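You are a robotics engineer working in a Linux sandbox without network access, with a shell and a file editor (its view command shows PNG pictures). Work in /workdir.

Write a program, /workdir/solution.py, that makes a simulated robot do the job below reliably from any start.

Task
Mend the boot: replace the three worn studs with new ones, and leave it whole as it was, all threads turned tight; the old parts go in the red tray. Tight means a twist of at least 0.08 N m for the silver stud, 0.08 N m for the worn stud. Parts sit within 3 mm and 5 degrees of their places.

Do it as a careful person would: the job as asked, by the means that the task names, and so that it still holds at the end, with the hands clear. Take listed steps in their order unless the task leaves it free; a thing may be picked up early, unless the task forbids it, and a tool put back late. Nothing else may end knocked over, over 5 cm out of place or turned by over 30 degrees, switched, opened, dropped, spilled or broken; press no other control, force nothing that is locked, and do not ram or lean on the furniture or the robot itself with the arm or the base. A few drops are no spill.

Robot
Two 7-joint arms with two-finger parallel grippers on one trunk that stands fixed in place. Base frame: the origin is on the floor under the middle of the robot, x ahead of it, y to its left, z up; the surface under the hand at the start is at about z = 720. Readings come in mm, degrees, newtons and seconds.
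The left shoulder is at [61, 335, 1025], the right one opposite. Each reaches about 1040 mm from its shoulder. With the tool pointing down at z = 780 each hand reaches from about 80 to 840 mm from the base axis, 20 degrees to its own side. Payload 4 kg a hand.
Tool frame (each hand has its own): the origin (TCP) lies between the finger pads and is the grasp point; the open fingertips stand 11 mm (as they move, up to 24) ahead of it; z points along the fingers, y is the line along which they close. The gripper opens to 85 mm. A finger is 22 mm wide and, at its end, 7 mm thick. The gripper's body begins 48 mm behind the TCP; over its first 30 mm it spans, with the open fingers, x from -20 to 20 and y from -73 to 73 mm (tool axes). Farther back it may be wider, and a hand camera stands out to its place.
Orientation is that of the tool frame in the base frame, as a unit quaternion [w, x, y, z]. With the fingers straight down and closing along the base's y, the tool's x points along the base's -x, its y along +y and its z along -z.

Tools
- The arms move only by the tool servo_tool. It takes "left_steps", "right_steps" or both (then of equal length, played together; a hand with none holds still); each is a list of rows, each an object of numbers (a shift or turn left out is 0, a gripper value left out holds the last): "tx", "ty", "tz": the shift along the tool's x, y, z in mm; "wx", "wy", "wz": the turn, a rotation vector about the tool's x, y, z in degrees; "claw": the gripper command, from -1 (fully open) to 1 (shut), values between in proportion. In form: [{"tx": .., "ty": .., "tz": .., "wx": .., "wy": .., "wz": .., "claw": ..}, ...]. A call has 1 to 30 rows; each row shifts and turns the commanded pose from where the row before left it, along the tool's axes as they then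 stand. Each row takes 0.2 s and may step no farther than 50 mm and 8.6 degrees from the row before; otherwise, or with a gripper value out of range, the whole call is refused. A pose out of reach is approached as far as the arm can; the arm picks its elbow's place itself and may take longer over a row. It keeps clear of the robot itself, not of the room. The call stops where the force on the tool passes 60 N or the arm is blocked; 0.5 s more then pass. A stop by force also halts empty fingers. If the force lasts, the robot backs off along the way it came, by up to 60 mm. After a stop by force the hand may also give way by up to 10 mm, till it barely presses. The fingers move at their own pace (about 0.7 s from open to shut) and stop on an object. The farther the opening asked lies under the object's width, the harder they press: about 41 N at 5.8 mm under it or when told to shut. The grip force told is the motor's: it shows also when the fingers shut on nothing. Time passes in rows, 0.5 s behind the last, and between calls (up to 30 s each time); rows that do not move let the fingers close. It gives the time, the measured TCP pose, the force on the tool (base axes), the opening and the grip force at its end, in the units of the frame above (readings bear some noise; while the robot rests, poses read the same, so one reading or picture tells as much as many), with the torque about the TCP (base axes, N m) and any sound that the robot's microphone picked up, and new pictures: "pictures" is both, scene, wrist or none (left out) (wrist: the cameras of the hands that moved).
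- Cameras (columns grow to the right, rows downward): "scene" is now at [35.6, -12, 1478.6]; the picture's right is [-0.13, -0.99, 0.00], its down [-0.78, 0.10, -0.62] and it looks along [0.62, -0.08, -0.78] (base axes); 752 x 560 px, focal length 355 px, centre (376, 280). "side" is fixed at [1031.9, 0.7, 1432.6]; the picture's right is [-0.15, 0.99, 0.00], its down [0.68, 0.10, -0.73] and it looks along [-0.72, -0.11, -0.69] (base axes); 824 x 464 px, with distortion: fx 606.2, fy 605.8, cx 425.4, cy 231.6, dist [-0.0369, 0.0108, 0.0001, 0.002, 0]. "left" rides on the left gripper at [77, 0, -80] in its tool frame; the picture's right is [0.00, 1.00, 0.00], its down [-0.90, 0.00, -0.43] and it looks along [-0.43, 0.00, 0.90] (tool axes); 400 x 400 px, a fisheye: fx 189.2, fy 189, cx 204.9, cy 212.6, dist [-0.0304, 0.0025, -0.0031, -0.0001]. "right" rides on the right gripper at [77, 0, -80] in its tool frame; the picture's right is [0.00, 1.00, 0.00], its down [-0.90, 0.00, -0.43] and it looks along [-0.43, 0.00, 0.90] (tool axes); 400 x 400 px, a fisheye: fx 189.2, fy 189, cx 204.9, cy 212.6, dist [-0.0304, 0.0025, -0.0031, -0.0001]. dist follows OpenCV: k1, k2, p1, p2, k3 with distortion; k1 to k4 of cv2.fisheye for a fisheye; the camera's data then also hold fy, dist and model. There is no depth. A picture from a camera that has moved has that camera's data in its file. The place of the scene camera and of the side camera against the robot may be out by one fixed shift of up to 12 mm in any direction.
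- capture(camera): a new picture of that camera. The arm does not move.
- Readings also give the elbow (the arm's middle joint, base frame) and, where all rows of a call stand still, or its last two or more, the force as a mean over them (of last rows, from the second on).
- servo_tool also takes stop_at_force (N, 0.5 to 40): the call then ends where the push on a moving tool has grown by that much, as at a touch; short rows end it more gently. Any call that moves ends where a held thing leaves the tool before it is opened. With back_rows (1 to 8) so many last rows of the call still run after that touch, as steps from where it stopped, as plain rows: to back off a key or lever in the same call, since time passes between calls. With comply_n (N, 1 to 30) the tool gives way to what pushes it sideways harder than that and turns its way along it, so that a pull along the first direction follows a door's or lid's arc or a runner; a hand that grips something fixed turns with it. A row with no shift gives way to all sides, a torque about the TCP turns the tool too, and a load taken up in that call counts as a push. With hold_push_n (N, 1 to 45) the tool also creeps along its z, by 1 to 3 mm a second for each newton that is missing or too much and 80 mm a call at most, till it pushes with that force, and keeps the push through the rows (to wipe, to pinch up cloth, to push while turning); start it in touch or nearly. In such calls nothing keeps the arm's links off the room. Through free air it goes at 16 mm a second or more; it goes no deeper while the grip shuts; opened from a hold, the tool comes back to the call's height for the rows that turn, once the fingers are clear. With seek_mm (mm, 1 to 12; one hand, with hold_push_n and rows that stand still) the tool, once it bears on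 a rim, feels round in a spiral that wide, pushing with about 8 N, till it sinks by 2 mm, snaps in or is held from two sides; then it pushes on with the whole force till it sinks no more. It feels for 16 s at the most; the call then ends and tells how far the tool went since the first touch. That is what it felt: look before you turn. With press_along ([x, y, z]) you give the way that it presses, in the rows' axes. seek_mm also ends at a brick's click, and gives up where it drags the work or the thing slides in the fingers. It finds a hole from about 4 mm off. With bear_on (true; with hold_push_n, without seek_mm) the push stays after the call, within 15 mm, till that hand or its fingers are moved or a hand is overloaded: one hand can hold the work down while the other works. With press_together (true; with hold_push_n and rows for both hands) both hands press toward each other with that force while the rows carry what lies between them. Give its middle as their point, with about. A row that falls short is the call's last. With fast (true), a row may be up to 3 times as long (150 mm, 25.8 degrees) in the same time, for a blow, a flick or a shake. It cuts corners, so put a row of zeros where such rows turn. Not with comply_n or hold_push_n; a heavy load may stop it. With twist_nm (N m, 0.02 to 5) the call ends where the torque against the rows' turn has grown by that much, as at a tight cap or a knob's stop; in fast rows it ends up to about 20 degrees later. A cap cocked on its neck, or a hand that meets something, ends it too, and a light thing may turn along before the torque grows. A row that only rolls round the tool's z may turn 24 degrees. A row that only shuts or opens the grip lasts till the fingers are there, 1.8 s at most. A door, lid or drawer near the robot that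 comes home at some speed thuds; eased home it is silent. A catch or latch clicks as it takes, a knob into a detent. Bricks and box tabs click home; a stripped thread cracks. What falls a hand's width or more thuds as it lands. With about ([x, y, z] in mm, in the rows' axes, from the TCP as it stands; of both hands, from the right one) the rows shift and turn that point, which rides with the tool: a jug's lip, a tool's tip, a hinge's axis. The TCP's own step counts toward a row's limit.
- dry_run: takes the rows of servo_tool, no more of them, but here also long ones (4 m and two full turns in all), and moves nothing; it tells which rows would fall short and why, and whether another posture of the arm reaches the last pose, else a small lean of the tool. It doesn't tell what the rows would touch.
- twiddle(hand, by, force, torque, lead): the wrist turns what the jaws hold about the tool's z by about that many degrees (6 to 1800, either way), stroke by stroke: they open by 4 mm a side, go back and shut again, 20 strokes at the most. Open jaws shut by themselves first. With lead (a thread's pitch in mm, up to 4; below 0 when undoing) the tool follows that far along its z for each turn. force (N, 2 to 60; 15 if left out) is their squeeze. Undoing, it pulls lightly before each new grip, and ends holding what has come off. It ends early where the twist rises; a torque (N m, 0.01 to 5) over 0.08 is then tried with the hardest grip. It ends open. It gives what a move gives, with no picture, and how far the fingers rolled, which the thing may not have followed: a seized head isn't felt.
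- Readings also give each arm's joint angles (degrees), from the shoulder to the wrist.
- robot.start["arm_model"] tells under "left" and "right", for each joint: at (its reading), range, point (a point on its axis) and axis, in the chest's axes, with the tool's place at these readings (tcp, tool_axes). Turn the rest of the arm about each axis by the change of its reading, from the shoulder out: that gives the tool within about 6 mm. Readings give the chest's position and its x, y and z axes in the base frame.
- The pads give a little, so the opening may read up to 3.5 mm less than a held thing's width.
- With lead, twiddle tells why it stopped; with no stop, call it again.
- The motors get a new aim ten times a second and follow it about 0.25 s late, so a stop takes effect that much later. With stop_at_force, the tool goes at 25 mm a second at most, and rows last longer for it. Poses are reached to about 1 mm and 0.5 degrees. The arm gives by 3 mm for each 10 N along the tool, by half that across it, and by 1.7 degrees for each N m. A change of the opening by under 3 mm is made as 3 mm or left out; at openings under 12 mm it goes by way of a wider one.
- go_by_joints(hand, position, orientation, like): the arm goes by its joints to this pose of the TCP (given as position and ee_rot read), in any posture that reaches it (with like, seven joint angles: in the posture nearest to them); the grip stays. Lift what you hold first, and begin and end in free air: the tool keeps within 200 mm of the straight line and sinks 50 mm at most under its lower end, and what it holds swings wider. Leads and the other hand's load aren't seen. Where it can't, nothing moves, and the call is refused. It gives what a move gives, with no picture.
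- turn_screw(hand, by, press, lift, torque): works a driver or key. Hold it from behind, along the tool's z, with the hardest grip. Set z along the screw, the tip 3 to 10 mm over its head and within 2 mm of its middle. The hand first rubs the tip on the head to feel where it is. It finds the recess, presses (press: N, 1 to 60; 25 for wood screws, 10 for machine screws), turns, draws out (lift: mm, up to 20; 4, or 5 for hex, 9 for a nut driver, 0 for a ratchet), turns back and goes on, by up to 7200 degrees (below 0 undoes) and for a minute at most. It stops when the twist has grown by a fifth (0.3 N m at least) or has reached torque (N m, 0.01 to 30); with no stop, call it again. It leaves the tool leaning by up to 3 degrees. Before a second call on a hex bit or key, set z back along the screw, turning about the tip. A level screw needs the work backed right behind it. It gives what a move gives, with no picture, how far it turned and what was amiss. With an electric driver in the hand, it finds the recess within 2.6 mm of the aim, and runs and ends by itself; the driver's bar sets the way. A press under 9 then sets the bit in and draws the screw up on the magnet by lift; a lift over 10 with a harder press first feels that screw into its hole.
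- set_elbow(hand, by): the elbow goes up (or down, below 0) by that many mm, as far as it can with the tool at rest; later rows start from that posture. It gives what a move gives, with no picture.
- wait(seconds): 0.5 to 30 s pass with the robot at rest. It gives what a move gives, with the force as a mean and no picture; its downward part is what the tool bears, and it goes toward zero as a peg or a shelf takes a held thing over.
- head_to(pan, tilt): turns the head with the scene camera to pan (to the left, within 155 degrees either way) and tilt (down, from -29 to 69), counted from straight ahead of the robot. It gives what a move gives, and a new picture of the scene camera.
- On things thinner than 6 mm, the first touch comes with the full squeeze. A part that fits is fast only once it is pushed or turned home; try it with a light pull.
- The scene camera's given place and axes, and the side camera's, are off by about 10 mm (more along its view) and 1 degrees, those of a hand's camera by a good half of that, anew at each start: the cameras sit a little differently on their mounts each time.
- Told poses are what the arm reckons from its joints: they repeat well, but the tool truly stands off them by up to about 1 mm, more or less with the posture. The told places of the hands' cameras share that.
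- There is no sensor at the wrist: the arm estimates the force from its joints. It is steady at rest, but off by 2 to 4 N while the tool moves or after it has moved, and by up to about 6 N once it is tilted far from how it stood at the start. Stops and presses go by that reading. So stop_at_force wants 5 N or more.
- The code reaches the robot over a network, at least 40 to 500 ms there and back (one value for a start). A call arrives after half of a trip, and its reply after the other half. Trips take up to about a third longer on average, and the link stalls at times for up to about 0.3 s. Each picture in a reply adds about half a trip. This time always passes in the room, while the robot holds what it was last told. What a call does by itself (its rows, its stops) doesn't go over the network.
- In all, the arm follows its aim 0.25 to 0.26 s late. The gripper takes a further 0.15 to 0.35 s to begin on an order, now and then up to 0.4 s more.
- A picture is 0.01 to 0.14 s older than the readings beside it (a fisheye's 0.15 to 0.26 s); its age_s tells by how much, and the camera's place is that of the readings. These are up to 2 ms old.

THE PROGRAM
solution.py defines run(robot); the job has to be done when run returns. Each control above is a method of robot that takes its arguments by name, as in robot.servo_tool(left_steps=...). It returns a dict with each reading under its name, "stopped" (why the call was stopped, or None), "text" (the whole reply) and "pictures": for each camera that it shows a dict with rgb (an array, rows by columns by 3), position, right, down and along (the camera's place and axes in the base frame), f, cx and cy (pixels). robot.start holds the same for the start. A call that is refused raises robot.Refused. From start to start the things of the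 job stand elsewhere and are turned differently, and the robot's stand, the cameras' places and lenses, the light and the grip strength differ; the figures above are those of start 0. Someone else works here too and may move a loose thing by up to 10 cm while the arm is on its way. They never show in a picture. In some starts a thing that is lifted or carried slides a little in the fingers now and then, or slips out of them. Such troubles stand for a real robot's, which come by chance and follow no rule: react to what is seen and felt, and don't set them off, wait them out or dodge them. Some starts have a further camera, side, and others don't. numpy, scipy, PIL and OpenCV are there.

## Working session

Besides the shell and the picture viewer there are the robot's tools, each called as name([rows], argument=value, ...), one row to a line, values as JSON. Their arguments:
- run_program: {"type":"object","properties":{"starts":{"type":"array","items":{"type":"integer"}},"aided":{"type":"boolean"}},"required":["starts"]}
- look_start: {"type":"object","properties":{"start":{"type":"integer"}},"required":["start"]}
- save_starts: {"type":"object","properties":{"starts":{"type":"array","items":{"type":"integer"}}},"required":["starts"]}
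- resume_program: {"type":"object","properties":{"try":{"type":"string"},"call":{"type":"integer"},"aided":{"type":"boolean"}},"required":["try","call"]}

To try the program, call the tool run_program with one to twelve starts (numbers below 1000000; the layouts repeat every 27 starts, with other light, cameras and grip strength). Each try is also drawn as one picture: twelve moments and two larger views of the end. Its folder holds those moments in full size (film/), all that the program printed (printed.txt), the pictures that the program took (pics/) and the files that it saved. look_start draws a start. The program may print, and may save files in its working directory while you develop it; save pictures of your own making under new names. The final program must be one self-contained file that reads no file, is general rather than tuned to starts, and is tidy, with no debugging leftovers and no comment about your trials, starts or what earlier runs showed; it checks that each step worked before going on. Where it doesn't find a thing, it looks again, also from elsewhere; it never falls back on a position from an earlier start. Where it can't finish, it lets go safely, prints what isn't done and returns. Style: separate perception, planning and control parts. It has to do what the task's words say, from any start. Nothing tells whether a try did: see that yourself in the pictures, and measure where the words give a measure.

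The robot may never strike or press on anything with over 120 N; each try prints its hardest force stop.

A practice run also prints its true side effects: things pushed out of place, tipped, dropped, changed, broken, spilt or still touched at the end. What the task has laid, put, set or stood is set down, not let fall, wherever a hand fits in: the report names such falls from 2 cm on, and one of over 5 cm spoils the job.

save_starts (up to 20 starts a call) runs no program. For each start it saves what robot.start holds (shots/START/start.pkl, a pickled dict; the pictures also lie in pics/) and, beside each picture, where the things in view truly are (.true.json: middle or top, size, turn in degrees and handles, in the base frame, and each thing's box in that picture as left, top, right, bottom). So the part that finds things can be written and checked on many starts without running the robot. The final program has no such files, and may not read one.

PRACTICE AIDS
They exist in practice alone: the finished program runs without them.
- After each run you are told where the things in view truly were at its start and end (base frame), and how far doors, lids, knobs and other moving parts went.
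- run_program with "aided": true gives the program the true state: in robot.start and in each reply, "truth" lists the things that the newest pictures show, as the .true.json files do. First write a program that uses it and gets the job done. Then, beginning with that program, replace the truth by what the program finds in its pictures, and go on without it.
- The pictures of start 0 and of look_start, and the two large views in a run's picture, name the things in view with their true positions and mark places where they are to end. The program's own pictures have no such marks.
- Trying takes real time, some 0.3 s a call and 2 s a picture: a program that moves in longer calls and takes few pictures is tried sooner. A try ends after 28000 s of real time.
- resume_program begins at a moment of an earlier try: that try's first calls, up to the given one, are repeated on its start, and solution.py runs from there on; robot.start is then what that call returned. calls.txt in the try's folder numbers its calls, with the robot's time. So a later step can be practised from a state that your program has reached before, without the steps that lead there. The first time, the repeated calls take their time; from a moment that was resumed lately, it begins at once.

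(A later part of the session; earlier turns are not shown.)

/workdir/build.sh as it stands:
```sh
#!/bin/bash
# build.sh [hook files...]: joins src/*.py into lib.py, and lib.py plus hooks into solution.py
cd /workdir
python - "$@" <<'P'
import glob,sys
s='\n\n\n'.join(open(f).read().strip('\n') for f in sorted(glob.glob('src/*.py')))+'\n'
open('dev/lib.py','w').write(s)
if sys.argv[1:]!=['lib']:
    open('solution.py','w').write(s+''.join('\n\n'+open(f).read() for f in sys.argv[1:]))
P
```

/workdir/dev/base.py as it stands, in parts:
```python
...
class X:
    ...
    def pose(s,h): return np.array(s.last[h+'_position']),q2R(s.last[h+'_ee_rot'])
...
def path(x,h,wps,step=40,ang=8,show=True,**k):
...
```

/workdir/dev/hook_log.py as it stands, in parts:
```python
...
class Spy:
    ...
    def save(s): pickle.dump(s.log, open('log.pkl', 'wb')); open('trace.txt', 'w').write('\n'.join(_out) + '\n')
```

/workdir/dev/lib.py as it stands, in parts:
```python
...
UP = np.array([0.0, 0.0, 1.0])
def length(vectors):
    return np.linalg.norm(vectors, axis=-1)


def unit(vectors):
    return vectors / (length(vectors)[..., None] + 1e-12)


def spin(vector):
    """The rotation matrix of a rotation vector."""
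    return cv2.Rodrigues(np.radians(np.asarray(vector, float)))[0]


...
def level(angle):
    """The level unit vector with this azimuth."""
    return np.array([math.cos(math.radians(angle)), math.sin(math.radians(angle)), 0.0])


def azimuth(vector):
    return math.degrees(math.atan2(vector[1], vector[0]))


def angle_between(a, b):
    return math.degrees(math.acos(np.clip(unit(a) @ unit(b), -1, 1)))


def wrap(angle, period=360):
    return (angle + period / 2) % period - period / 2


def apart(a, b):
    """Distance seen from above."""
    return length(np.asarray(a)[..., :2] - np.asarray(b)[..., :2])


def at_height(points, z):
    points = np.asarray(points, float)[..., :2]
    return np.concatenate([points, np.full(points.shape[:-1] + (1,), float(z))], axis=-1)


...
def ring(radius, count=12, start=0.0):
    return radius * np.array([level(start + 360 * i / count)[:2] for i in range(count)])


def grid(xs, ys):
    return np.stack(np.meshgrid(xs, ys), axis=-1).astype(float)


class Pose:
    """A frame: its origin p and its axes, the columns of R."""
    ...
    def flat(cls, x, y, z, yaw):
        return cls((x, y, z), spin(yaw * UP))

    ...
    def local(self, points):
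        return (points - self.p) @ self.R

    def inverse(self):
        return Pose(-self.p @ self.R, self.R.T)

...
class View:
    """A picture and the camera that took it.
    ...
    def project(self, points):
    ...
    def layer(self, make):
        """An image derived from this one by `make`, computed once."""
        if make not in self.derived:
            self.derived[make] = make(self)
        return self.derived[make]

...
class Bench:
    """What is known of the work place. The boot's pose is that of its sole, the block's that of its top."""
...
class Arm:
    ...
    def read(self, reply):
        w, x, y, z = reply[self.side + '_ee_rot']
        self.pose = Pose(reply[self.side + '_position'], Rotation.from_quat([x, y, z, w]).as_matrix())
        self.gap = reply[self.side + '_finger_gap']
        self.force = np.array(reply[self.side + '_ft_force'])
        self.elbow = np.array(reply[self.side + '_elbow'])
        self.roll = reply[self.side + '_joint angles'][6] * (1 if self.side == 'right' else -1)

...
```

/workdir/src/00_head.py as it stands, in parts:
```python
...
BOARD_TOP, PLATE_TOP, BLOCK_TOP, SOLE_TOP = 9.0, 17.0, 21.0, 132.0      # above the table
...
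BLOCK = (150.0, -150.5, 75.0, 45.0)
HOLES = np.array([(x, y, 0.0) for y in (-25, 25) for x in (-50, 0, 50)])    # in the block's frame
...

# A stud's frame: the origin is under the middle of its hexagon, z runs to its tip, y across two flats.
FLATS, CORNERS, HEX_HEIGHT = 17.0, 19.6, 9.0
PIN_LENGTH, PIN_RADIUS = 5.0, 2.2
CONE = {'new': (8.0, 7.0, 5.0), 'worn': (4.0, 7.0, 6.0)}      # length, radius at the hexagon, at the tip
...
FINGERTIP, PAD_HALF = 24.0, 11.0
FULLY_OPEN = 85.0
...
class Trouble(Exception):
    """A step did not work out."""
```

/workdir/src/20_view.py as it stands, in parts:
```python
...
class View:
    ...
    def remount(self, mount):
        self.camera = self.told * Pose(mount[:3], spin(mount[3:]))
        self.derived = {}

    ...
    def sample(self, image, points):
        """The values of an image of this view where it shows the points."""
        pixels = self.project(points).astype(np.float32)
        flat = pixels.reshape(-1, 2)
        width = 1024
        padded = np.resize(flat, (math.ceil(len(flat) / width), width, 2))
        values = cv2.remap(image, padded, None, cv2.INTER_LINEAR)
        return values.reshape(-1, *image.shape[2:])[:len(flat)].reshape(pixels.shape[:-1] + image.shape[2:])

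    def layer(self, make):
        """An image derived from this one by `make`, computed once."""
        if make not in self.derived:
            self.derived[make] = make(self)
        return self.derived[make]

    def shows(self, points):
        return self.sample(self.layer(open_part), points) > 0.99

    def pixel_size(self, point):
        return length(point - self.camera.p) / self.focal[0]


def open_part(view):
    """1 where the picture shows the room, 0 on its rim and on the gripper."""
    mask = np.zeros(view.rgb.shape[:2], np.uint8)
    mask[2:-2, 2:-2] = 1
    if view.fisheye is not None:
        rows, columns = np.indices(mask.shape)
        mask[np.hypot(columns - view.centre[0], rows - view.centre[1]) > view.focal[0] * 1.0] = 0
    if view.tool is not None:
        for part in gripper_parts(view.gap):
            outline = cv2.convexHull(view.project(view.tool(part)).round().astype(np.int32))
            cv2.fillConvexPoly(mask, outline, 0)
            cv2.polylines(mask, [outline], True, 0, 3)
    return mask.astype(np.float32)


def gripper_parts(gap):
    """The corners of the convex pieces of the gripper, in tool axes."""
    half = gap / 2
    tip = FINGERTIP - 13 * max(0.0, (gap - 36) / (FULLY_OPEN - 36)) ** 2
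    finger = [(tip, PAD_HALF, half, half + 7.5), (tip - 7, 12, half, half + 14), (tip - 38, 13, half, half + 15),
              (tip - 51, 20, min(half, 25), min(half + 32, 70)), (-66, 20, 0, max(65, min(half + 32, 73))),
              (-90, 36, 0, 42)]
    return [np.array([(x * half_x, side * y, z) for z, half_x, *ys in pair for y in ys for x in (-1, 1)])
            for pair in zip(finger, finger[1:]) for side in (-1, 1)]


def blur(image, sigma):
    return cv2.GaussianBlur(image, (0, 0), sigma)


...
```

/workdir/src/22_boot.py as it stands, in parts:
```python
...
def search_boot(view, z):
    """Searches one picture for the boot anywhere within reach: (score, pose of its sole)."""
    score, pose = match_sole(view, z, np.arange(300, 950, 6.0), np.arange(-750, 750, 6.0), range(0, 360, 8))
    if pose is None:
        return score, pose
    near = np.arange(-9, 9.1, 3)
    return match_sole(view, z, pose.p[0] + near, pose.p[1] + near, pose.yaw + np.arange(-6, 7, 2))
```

```bash
cd /workdir; cat > dev/data.py <<'E'
import pickle,glob,re
from lib import *
from PIL import Image, ImageDraw
def load(d):
    L=pickle.load(open(d+'/log.pkl','rb'))
    for e in L:
        st=e['state']; h=e['cam']
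        if h in('left','right'):
            w,x,y,z=st[h+'_ee_rot']; e['tool']=Pose(st[h+'_position'],Rotation.from_quat([x,y,z,w]).as_matrix()); e['gap']=st[h+'_finger_gap']
    return L
def view(e,mount=None): return View(e['pic'],mount,e.get('tool'),e.get('gap',85))
def runs(pat='01[345]'): return [d for d in sorted(glob.glob(f'/workdir/runs/{pat}_start*')) if len(glob.glob(d+'/pics/*right.png'))>15]
def things(L,name):
    s={}
    for e in L:
        for t in e['truth'] or []:
            if t['name']==name: s[tuple(np.round(np.array(t.get('centre',t.get('top')))/8))]=t
    return list(s.values())
def sheet(ims,cols,out='/workdir/m1.png',labels=None):
    ims=[np.clip(m,0,255).astype('u1') for m in ims]; ims=[np.dstack([m]*3) if m.ndim==2 else m for m in ims]
    h=max(m.shape[0] for m in ims); w=max(m.shape[1] for m in ims)
    W=Image.new('RGB',(w*cols,h*((len(ims)+cols-1)//cols)))
    for i,m in enumerate(ims):
        m=Image.fromarray(m)
        if labels: ImageDraw.Draw(m).text((2,2),str(labels[i]),fill=(255,0,255))
        W.paste(m,((i%cols)*w,(i//cols)*h))
    W.save(out)
def crop(v,P,r=24,s=4,pts=None,img=None):
    u=v.project(np.array(P,float)).round()
    M=np.array([[1/s,0,u[0]-r],[0,1/s,u[1]-r]])
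    m=cv2.warpAffine(v.rgb if img is None else img,M,(2*r*s,2*r*s),flags=cv2.INTER_CUBIC|cv2.WARP_INVERSE_MAP)
    m=np.clip(m,0,255).astype('u1'); m=np.dstack([m]*3) if m.ndim==2 else m.copy()
    if pts is not None:
        for q in ((v.project(pts)-u+r)*s).round().astype(int).reshape(-1,2):
            if 0<=q[0]<2*r*s and 0<=q[1]<2*r*s: m[q[1],q[0]]=(0,255,0)
    return m
E
cd dev; python - <<'E'
from data import *
ims=[];lab=[]
for d in runs()[:6]:
    L=load(d)
    for e in [L[3],L[6],[e for e in L if e['tag']=='block'][0],[e for e in L if e['tag']=='block'][2]]:
        v=view(e); m=v.rgb.copy(); k=v.layer(open_part); m[(k==0)&(cv2.dilate(k,np.ones((3,3)))>0)]=(0,255,0); ims.append(m); lab.append(d[-7:]+e['tag'])
sheet(ims[:16],4,labels=lab)
E
```

```text
(no output)
```

View /workdir/m1.png

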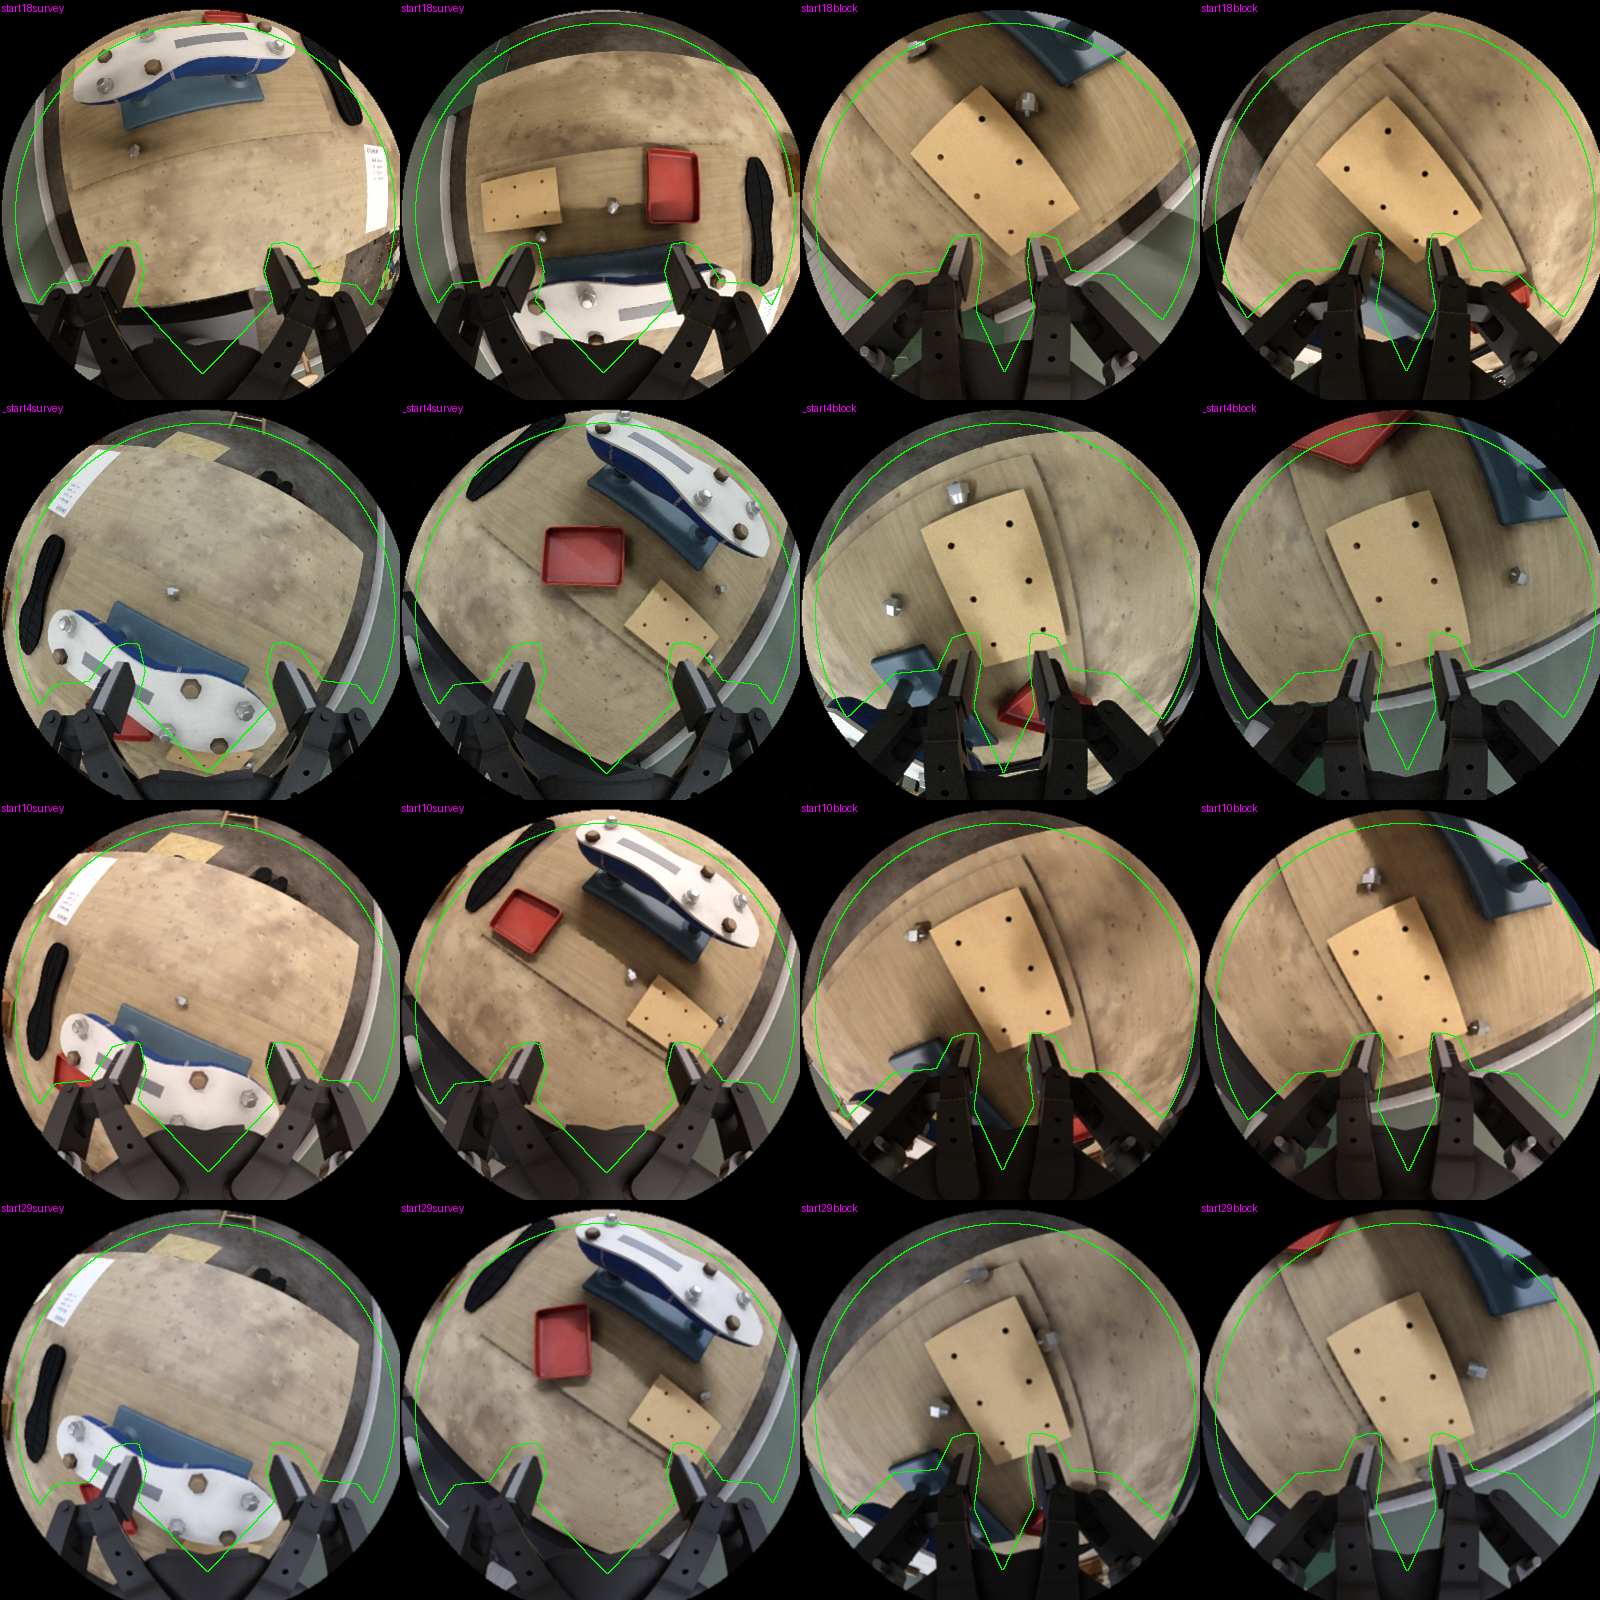

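```bash
cd /workdir && python - <<'E'
s=open('src/20_view.py').read()
a=s.index('def gripper_parts'); b=s.index('def blur')
s=s[:a]+'''def gripper_parts(gap):
    """The corners of the convex pieces of the gripper, in tool axes: four below and four above."""
    half = gap / 2
    tip = FINGERTIP - 13 * max(0.0, (gap - 36) / (FULLY_OPEN - 36)) ** 2
    finger = [(tip, PAD_HALF, half, half + 7.5), (tip - 7, 12, half, half + 14), (tip - 38, 13, half, half + 15),
              (tip - 51, 20, min(half, 20), min(half + 32, 70)), (-66, 20, 10, max(65, min(half + 32, 73)))]
    body = [(-48, 20, 0, 40), (-66, 30, 0, 45), (-90, 36, 0, 42)]
    return [np.array([(x * half_x, side * y, z) for z, half_x, *ys in pair for y in ys for x in (-1, 1)])
            for sections in (finger, body) for pair in zip(sections, sections[1:]) for side in (-1, 1)]


'''+s[b:]
open('src/20_view.py','w').write(s)
E
cat >> src/22_boot.py <<'E'


def dark_dots(view):
    """By what share each pixel is darker than its surroundings."""
    red = view.rgb[..., 0]
    around = cv2.medianBlur(red.astype(np.uint8), 19).astype(np.float32)
    return blur(np.clip(1 - (red + 5) / (around + 5), 0, 1) * (around > 30), 0.8) * view.layer(open_part)


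def dot_at(view, place, radius):
    """The middle of the dark dot of this radius nearest to a place, in pixels; None if there is none."""
    size = radius / view.pixel_size(place)
    half = math.ceil(3 * size + 3)
    column, row = view.project(place).round().astype(int)
    window = np.s_[max(row - half, 0):row + half + 1, max(column - half, 0):column + half + 1]
    dots = view.layer(dark_dots)[window]
    if dots.shape != (2 * half + 1, 2 * half + 1):
        return None
    offsets = grid(*[np.arange(-half, half + 1)] * 2)
    peak = np.unravel_index((dots * (length(offsets) < 2 * size + 1)).argmax(), dots.shape)
    labels, _ = ndimage.label(dots > 0.35 * dots[peak])
    blob = labels == labels[peak]
    if (dots[peak] < 0.25 or blob.sum() > 2.2 * math.pi * (size + 1) ** 2
            or not view.layer(open_part)[window][ndimage.binary_dilation(blob)].all()):
        return None
    weights = np.clip(dots / dots[peak] - 0.35, 0, 0.25) * blob
    return (column, row) + (offsets * weights[..., None]).sum((0, 1)) / weights.sum()


def holes_in(view, block, search=24):
    """The block's holes in one picture: (places on the block, pixels)."""
    shifts = at_height(grid(*[np.arange(-search, search + 1, 1.5)] * 2), 0).reshape(-1, 3)
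    dots = cv2.dilate(view.layer(dark_dots), np.ones((3, 3)))
    scores = view.sample(dots, block(HOLES) + shifts[:, None]).sum(1) - 0.005 * length(shifts)
    found = [(hole, dot_at(view, block(hole) + shifts[scores.argmax()], 2.5)) for hole in HOLES]
    found = [pair for pair in found if pair[1] is not None]
    return tuple(map(np.array, zip(*found))) if len(found) >= 3 else None


def fit_block(views, guess, mount=None):
    """The block's pose from its holes and, unless it is given, the mount error of the camera that saw them."""
    sightings = [(view, holes_in(view, guess)) for view in views]
    sightings = [(view, *holes) for view, holes in sightings if holes]
    if len(sightings) < (3 if mount is None else 1):
        raise Trouble("the block's holes are not to be seen")

    def unpack(values):
        return Pose.flat(*values[:2], guess.p[2], values[2]), values[3:] if mount is None else mount

    def misses(values):
        block, error = unpack(values)
        pixels = []
        for view, holes, seen in sightings:
            view.remount(error)
            pixels.append((view.project(block(holes)) - seen).ravel())
        return np.concatenate([*pixels, error * 0.3 / (6, 6, 6, 0.7, 0.7, 0.7)])

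    fit = least_squares(misses, [*guess.p[:2], guess.yaw, *np.zeros(6 if mount is None else 0)], loss='cauchy', f_scale=0.7)
    if np.median(np.abs(misses(fit.x)[:-6])) > 1.2:
        raise Trouble("the dots seen do not fit the block's holes")
    return unpack(fit.x)
E
./build.sh lib; cat > dev/t_cal.py <<'E'
from data import *
def setup(d,tags=('block','survey','over')):
    L=load(d)
    sc,boot=search_boot(view(L[1]),852)
    V=[view(e) for e in L if e['tag'] in tags]
    block,m=fit_block(V,boot*Pose.flat(*BLOCK[:2],BLOCK_TOP-SOLE_TOP,0))
    return L,boot,block,m,V
if __name__=='__main__':
  for d in runs():
    for tags in (('block',),('block','survey','over')):
        L,boot,block,m,V=setup(d,tags)
        r=[]
        for v in V:
            h=holes_in(v,block,6)
            if h: r+=list(length(v.project(block(h[0]))-h[1]))
        print(d[-7:],block.p.round(1),round(block.yaw,2),m.round(2),len(r),np.round([np.median(r),max(r)],2))
E
cd dev; python t_cal.py
```

```text
start18 [ 733.8 -285.2  741. ] 89.53 [3.11 1.98 1.12 0.22 0.51 0.22] 23 [0.11 0.2 ]
start18 [ 733.9 -285.2  741. ] 90.0 [ 2.42  1.95  0.98  0.21  0.8  -0.17] 37 [0.15 0.31]
_start4 [ 514.5 -114.6  741. ] -89.91 [ 0.1  -3.88 12.34  0.27  0.69  0.15] 24 [0.22 0.4 ]
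_start4 [ 514.5 -114.6  741. ] -89.99 [-0.11 -4.52 12.38  0.05  0.74  0.27] 41 [0.19 0.38]
start10 [ 514.6 -164.6  741. ] -90.18 [ 0.7   3.34 -5.97 -0.24  0.01  0.08] 23 [0.22 0.38]
start10 [ 514.6 -164.6  741. ] -89.96 [ 0.22  2.12 -5.89 -0.62  0.19 -0.1 ] 33 [0.21 0.42]
start29 [ 515.  -163.4  741. ] -89.91 [-0.8  -3.68  1.14 -0.06  0.3   0.23] 24 [0.4  0.59]
start29 [ 515.  -163.4  741. ] -89.96 [-1.08 -4.    1.23 -0.16  0.38  0.33] 38 [0.23 0.6 ]
start30 [ 736.2 -285.4  741. ] 90.62 [-3.57  1.33  2.59  0.61  0.28  0.19] 23 [0.13 0.37]
start30 [ 736.2 -285.4  741. ] 89.96 [-3.46  1.05  2.57  0.54  0.14  0.86] 39 [0.14 0.38]
start36 [ 734.8 -286.1  741. ] 90.74 [ 0.44  0.26  3.57 -0.21  0.18  0.01] 24 [0.24 0.39]
start36 [ 734.8 -286.1  741. ] 90.01 [ 0.67  0.25  3.64 -0.21 -0.    0.68] 35 [0.22 0.37]
start38 [ 515.7 -164.8  741. ] -90.79 [-1.47 -0.42 -9.07  0.22 -0.16 -0.05] 24 [0.18 0.33]
start38 [ 515.6 -164.8  741. ] -90.04 [-2.05 -1.8  -9.03 -0.21  0.11 -0.75] 39 [0.16 0.43]
start41 [ 515.3 -165.3  741. ] -89.7 [ -2.81   0.06 -11.62   0.32   0.15  -0.13] 23 [0.23 0.41]
start41 [ 515.3 -165.3  741. ] -90.07 [-3.820e+00 -9.700e-01 -1.171e+01  1.000e-02  4.000e-01  3.400e-01] 34 [0.2  0.53]
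start44 [ 516.  -164.6  741. ] -90.6 [ 3.29 -3.36 -6.35 -0.31  0.18  0.04] 23 [0.15 0.33]
start44 [ 516.1 -164.6  741. ] -89.95 [ 2.85 -4.83 -6.34 -0.76  0.39 -0.56] 34 [0.15 0.3 ]
start47 [ 515.7 -165.6  741. ] -89.8 [-2.32  1.63  1.2   0.5   0.22  0.16] 23 [0.15 0.38]
start47 [ 515.7 -165.6  741. ] -89.99 [-2.56  0.78  1.14  0.23  0.27  0.37] 38 [0.16 0.38]
```

```bash
cd /workdir/dev; cat >> data.py <<'E'
import os
def setup(d):
    L=load(d)
    f=d+'/cal.pkl'
    if not os.path.exists(f):
        sc,boot=search_boot(view(L[1]),852)
        V=[view(e) for e in L if e['tag'] in ('block','survey','over')]
        block,m=fit_block(V,boot*Pose.flat(*BLOCK[:2],BLOCK_TOP-SOLE_TOP,0))
        pickle.dump((block.p,block.yaw,m),open(f,'wb'))
    p,yaw,m=pickle.load(open(f,'rb')); block=Pose.flat(*p,yaw)
    boot=block*Pose.flat(*BLOCK[:2],BLOCK_TOP-SOLE_TOP,0).inverse()
    for e in L[1:]: e['view']=view(e,m)
    return L,Bench(720,boot,block),m
def studs(L):
    S=[t for t in things(L,'silver stud') if t['centre'][2]<800]; out=[]
    for tag in ('stud0','stud1','stud2'):
        V=[e['view'] for e in L if e['tag']==tag]
        if V: out.append((min(S,key=lambda t:sum(apart(v.tool.p,t['centre']) for v in V)),V))
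    return out
E
python - <<'E'
from data import *
ims=[];lab=[]
for d in runs()[:7]:
    L,B,m=setup(d)
    for t,V in studs(L):
        for v in (V+V)[:3]: ims.append(crop(v,t['centre'],22,4)); lab.append(f"{d[-2:]} t{t['tilt']}")
sheet(ims,9,labels=lab)
E
```

```text
(no output)
```

View /workdir/m1.png

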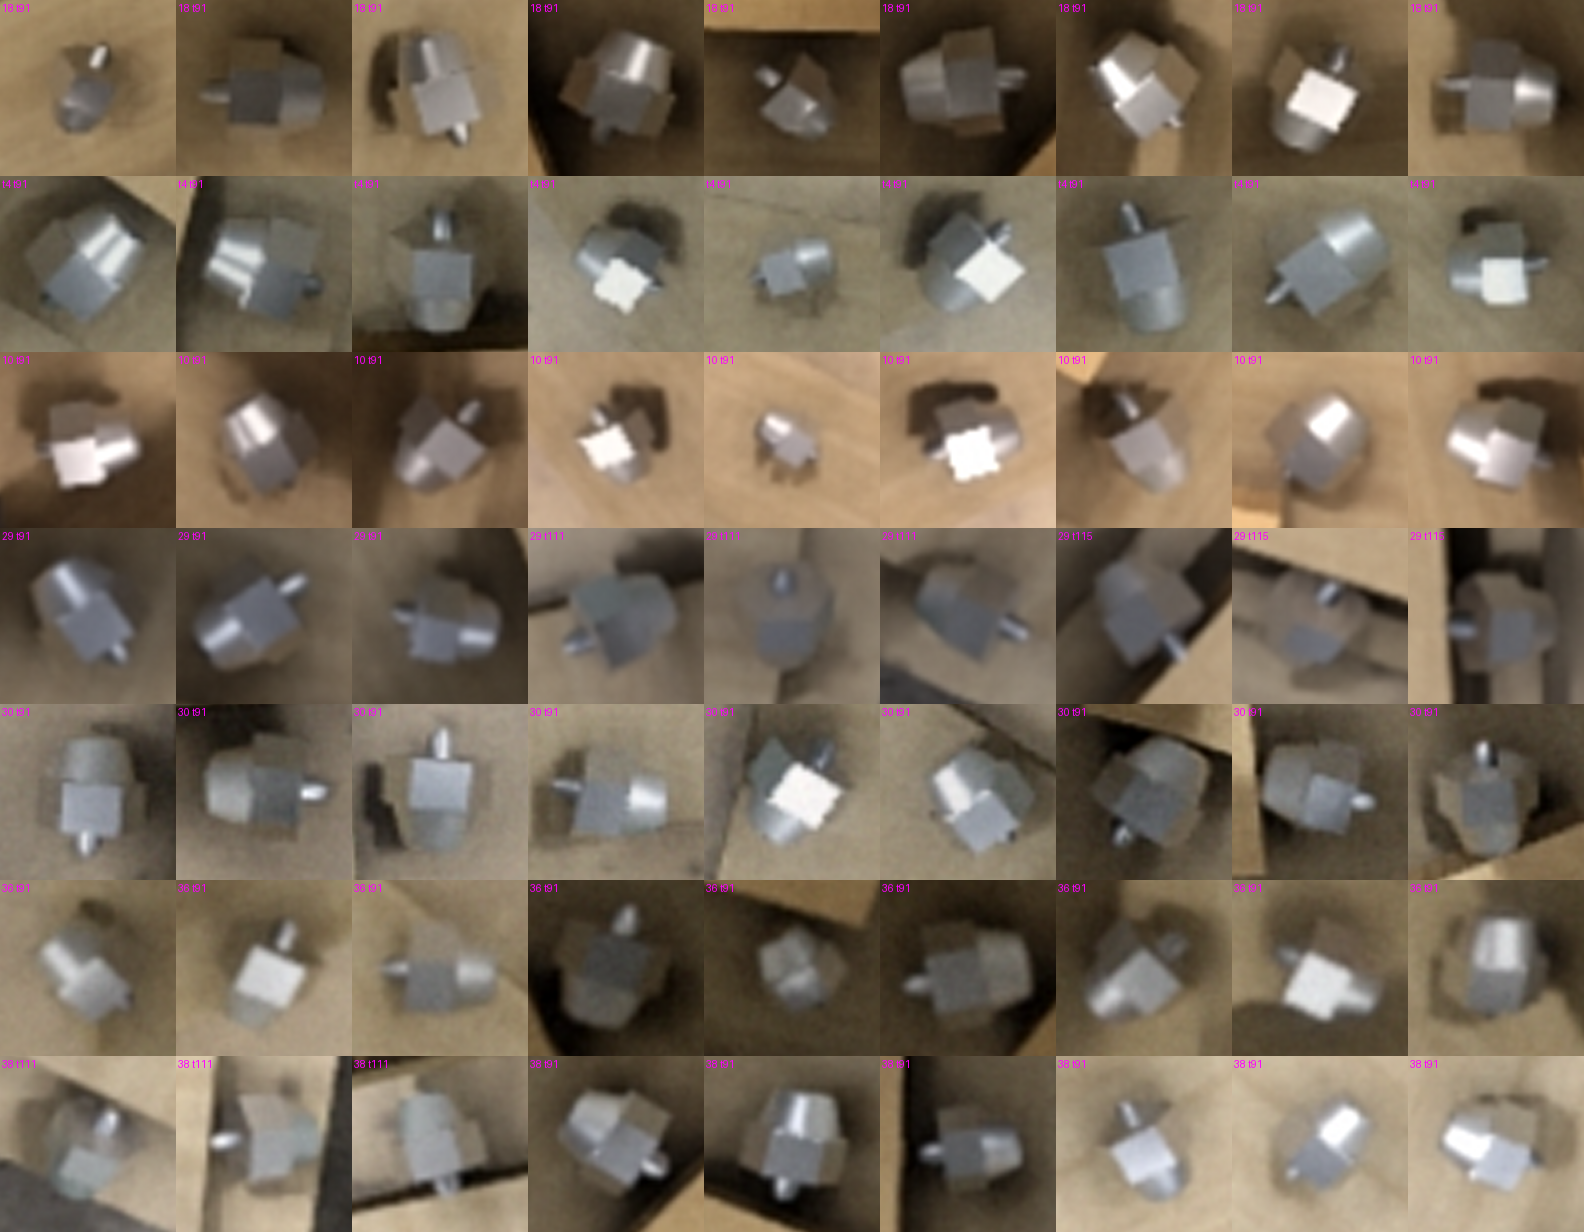

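```bash
cd /workdir && python - <<'E'
s=open('src/00_head.py').read()
s=s.replace("z runs to its tip, y across two flats.","z runs to its tip, x across two flats.")
open('src/00_head.py','w').write(s)
E
cat > src/24_stud.py <<'E'
# ======================================================================================================
# Perception: studs
# ======================================================================================================

class Shape:
    """A stud's skin as patches (place, normal, area) and its edges as pieces (place, way, two normals)."""

    def __init__(self, kind):
        cone, wide, narrow = CONE[kind]
        self.top = HEX_HEIGHT + cone
        self.middle = np.array([0, 0, (self.top - PIN_LENGTH) / 2])
        patches, edges = [], []
        side = CORNERS / 2
        shares = (np.arange(6) + 0.5) / 6
        for angle in range(0, 360, 60):
            normal, along = level(angle), level(angle + 90)
            for share in shares:
                foot = FLATS / 2 * normal + (share - 0.5) * side * along
                patches += [(foot + z * HEX_HEIGHT * UP, normal, side * HEX_HEIGHT / 36) for z in shares]
                edges += [(foot, along, normal, -UP), (foot + HEX_HEIGHT * UP, along, normal, UP),
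                          (side * level(angle + 30) + share * HEX_HEIGHT * UP, UP, normal, level(angle + 60))]
        self.rounds = [(HEX_HEIGHT, self.top, wide, narrow), (0, -PIN_LENGTH, PIN_RADIUS, PIN_RADIUS)]
        for z0, z1, r0, r1 in self.rounds:
            count, end = round(3 * r0) + 2, np.sign(z1) * UP
            for out in at_height(ring(1, count), 0):
                normal = unit(out + (r0 - r1) / (z1 - z0) * UP)
                patches += [((r0 + s * (r1 - r0)) * out + (z0 + s * (z1 - z0)) * UP, normal,
                             math.pi * (r0 + r1) * abs(z1 - z0) / count / 6) for s in shares]
                for z, inner, outer in ((z0, r0, 8.9), (z1, 0, r1)):
                    steps = np.linspace(inner, outer, math.ceil((outer - inner) / 2) + 1)
                    patches += [((a + b) / 2 * out + z * UP, end, math.pi * (b * b - a * a) / count)
                                for a, b in zip(steps, steps[1:])]
                edges.append((r1 * out + z1 * UP, np.cross(UP, out), normal, end))
        self.places, self.normals, self.areas = map(np.array, zip(*patches))
        self.edges = tuple(map(np.array, zip(*edges)))

    def outline(self, eye):
        """The pieces of edge, and of the round parts' sides, that an eye sees: (places, ways)."""
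        places, ways, first, second = self.edges
        seen = np.maximum(((eye - places) * first).sum(1), ((eye - places) * second).sum(1)) > 0
        places, ways = [places[seen]], [ways[seen]]
        for (z0, z1, r0, r1), side in itertools.product(self.rounds, (-90, 90)):
            out = level(azimuth(eye) + side)
            start, end = r0 * out + z0 * UP, r1 * out + z1 * UP
            shares = np.arange(0.8, abs(z1 - z0), 1.5)[:, None] / abs(z1 - z0)
            places.append(start + shares * (end - start))
            ways.append(0 * shares + unit(end - start))
        places, ways = np.vstack(places), np.vstack(ways)
        seen = ~self.hidden(places, eye)
        return places[seen], ways[seen]

    @staticmethod
    def hidden(places, eye):
        """Which places lie behind the hexagon."""
        face = np.clip(places[:, 2], 0, HEX_HEIGHT)
        share = (face - places[:, 2]) / (eye[2] - places[:, 2] + 1e-9)
        return (share > 1e-6) & (length(places[:, :2] + share[:, None] * (eye - places)[:, :2]) < 9)


SHAPES = {kind: Shape(kind) for kind in CONE}


@dataclass
class Stud:
    """A stud as it was seen; `pose` is None while only its place is known."""
    kind: str
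    middle: np.ndarray
    pose: Pose = None
    score: float = 0.0

    @classmethod
    def at(cls, kind, pose, score=0.0):
        return cls(kind, pose(SHAPES[kind].middle), pose, score)

    @property
    def tilt(self):
        return angle_between(self.pose.z, UP)


def blueness(view):
    """Steel that mirrors the ceiling is bluer than wood, in any light."""
    return blur(np.log(view.rgb[..., 2] + 6) - np.log(view.rgb[..., 0] + 6), 0.6)


def darkness(view):
    return -blur(np.log(view.rgb.mean(2) + 6), 0.6)


def edge_field(view):
    """Edges as the cosine and sine of twice their normal's angle, scaled by their strength."""
    xx = xy = yy = 0
    for image, weight in ((view.layer(darkness), 1.0), (view.layer(blueness), 2.0)):
        dx, dy = (cv2.Scharr(image, cv2.CV_32F, *order) * weight / 32 for order in ((1, 0), (0, 1)))
        xx, xy, yy = xx + dx * dx, xy + dx * dy, yy + dy * dy
    strength = np.sqrt(xx + yy) + 1e-6
    return np.dstack([xx - yy, 2 * xy]) * (view.layer(open_part) / strength / (strength + 0.08))[..., None]


class Evidence:
    """What one picture tells about a stud near a place."""

    def __init__(self, view, kind, place):
        self.view, self.shape, self.mirrors = view, SHAPES[kind], kind == 'new'
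        image = view.layer(blueness if self.mirrors else darkness)
        across = view.camera.R[:, :2].T
        around, within = place + ring(22, 60) @ across, place + grid(*[np.arange(-11.0, 12)] * 2).reshape(-1, 2) @ across
        around, within = (view.sample(image, points[view.shows(points)]) if view.shows(points).any() else np.zeros(1)
                          for points in (around, within))
        ground = np.median(around)
        contrast = max(np.percentile(within, 90) - ground, 0.15)
        self.body = ((np.clip((image - ground) / contrast, 0, 1) - 0.45) * view.layer(open_part)).astype(np.float32)

    def score(self, pose, shifts=np.zeros((1, 3))):
        """How well a stud at this pose, moved by each of the shifts, explains the picture."""
        view, shape = self.view, self.shape
        eye = pose.local(view.camera.p)
        offsets = (view.project(pose.p + shifts) - view.project(pose.p))[:, None]
        toward = unit(eye - shape.places)
        facing = (toward * shape.normals).sum(1)
        weights = shape.areas * np.maximum(facing, 0) * ~shape.hidden(shape.places, eye)
        if self.mirrors:
            weights *= np.clip((2 * facing[:, None] * shape.normals - toward) @ pose.R[2] / 0.4 + 0.6, 0, 1)
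        used = weights > 0.02
        body = lookup(self.body, view.project(pose(shape.places[used])) + offsets) @ weights[used]
        places, ways = shape.outline(eye)
        pixels = view.project(pose(places))
        steps = view.project(pose(places + 0.5 * ways)) - pixels
        doubled = 2 * np.arctan2(steps[:, 1], steps[:, 0])
        weights = -np.c_[np.cos(doubled), np.sin(doubled)] * length(steps)[:, None] * view.pixel_size(pose.p) * 3
        return (body + 1.5 * (lookup(view.layer(edge_field), pixels + offsets) * weights).sum((1, 2))) / 100


def resting(kind, place, heading, tilt, ground, sunk=False):
    """The pose of a stud with its middle over a place, resting on the ground or sunk into a hole in it."""
    shape = SHAPES[kind]
    R = spin(heading * UP) @ spin([0, tilt, 0])
    lowest = 0 if sunk else (shape.edges[0] @ R[2]).min()
    return Pose(at_height(place[:2] - (R @ shape.middle)[:2], ground - lowest), R)


LYING_TILTS = (91, 111, 35, 0, 180)


def fit_stud(views, kind, place, ground, in_hole=False, search=7.5):
    """The stud of this kind near a place that best explains the pictures.

    `ground` gives the height of the surface at a place. With `in_hole` the stud stands in a hole in it.
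    """
    evidence = [Evidence(view, kind, place) for view in views]
    shifts = at_height(grid(*[np.arange(-search, search + 0.1, 1.5)] * 2), 0).reshape(-1, 3)
    z = ground(place)
    guesses = []
    for tilt in (0,) if in_hole else LYING_TILTS:
        for heading in range(0, 60 if tilt % 180 == 0 else 360, 15):
            scores = sum(e.score(resting(kind, place, heading, tilt, z, in_hole), shifts) for e in evidence)
            guesses.append((scores.max(), *(place + shifts[scores.argmax()])[:2], heading, tilt))

    def polish(x, y, heading, tilt):
        def pose_of(values):
            dx, dy, turn, tip, lift = np.r_[values, 0, 0][:5]
            return resting(kind, np.array([x + dx, y + dy]), heading + 6 * turn, tilt + 6 * tip, z + lift, in_hole)

        def cost(values):
            return -np.mean([e.score(pose_of(values))[0] for e in evidence]) + 0.02 * (values[3:] ** 2).sum()

        count = 3 if tilt % 180 == 0 else 5
        best = minimize(cost, np.zeros(count), method='Nelder-Mead',
                        options=dict(initial_simplex=np.vstack([np.zeros(count), np.eye(count)]) - 0.15, xatol=0.08, fatol=0.002))
        return Stud.at(kind, pose_of(best.x), -best.fun)

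    return max((polish(*guess[1:]) for guess in sorted(guesses, reverse=True)[:3]), key=lambda stud: stud.score)
E
python - <<'E'
s=open('/workdir/src/20_view.py').read()
a=s.index('        pixels = self.project(points).astype'); b=s.index('    def layer')
s=s[:a]+'        return lookup(image, self.project(points))\n\n'+s[b:]
s=s.replace('''def open_part(view):''','''def lookup(image, pixels):
    flat = pixels.reshape(-1, 2).astype(np.float32)
    values = cv2.remap(image, np.resize(flat, (len(flat) // 512 + 1, 512, 2)), None, cv2.INTER_LINEAR)
    return values.reshape(-1, *image.shape[2:])[:len(flat)].reshape(pixels.shape[:-1] + image.shape[2:])


def open_part(view):''')
open('/workdir/src/20_view.py','w').write(s)
E
./build.sh lib; cat > dev/t_stud.py <<'E'
from data import *
import time
ims=[];lab=[];E=[]
rng=np.random.default_rng(0)
for d in runs():
    L,B,m=setup(d)
    off=B.block.p-np.round(B.block.p/5)*5
    for t,V in studs(L):
        c=np.array(t['centre'])+off; t0=time.time()
        s=fit_stud(V,'new',c+rng.uniform(-4,4,3)*(1,1,0),B.height_at)
        u=level(t['yaw']); e=s.middle-c
        E.append((e@u,e@np.cross(UP,u),e[2],wrap(azimuth(s.pose.z)-t['yaw']),s.tilt-t['tilt']))
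        print(d[-2:],t['tilt'],np.round(E[-1],1),round(s.score,2),round(time.time()-t0,1))
        for v in (V+V)[:3]: ims.append(crop(v,t['centre'],22,4,s.pose(SHAPES['new'].outline(s.pose.local(v.camera.p))[0]))); lab.append(f"{d[-2:]} t{t['tilt']}")
print(np.mean(E,0).round(2),np.std(E,0).round(2))
sheet(ims[27:],9,labels=lab[27:])
E
cd dev; python t_stud.py
```

```text
18 91 [-0.   0.5 -0.6  1.8  0. ] 1.3 0.7
18 91 [-0.4 -0.2 -0.4 -0.1  0.3] 1.61 0.6
18 91 [-0.7 -0.6 -0.3  0.9  1.2] 1.52 0.8
t4 91 [-0.4 -0.3 -0.4  0.1 -0.4] 1.38 0.5
t4 91 [-0.4 -0.1 -0.5 -0.4 -0.5] 1.35 0.6
t4 91 [ 0.5 -0.1 -0.5 -1.6  0. ] 1.41 0.6
10 91 [-0.8 -0.7 -0.4 -1.3 -1.5] 1.36 0.6
10 91 [-0.  -0.5 -0.4  2.2 -1.9] 1.21 0.7
10 91 [-0.2  0.2 -0.5  0.2 -0. ] 1.27 0.7
29 91 [-0.4 -0.7 -0.4 92.5 -0.5] 1.28 0.6
29 111 [-0.5  0.3 -1.1  1.3 -2.7] 1.13 0.6
29 115 [  0.3   0.6  -0.2 -15.   -3.8] 1.13 0.6
30 91 [  0.5   0.5  -0.5 -90.6  -0.2] 1.32 0.6
30 91 [-0.5 -0.1 -0.1 -0.4 -3.1] 1.33 0.6
30 91 [ 0.1 -0.2 -0.3 -0.3 -2.2] 1.47 0.6
36 91 [ 0.2 -0.4 -0.8  0.8  0.1] 1.18 0.6
36 91 [ 0.6 -0.6 -0.2 -0.1 -4.4] 1.56 0.6
36 91 [ 0.2 -0.6 -0.2 -2.  -3.7] 1.34 0.6
38 111 [  0.   -0.   -1.5 100.6   2.1] 1.22 0.6
38 91 [-0.5 -0.6 -0.6 -0.7 -0.2] 1.57 0.7
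38 91 [-0.2 -0.1 -0.4 -0.4 -1.3] 1.19 0.6
41 111 [-0.1 -0.  -1.4 79.6 -2.5] 1.25 0.5
41 91 [ 0.1  0.6 -0.4  0.  -1.3] 1.38 0.8
41 111 [ 0.7 -0.2 -1.2 -0.  -2.6] 1.3 0.6
44 91 [-0.   0.5 -0.6  0.4 -1.9] 1.18 0.6
44 111 [-0.4 -0.3 -0.8  1.2 -0.6] 1.31 0.6
44 91 [ 0.8  0.6 -0.1  0.9 -2.8] 1.28 0.7
47 91 [-1.4 -0.2 -0.6 -0.8  0.7] 1.41 0.6
47 91 [   0.6    0.    -0.3 -179.    -0.2] 1.23 0.6
47 91 [-1.   0.  -0.6 -0.4 -2.9] 1.47 0.6
[-0.11 -0.09 -0.55 -0.36 -1.22] [ 0.52  0.4   0.35 46.73  1.57]
```

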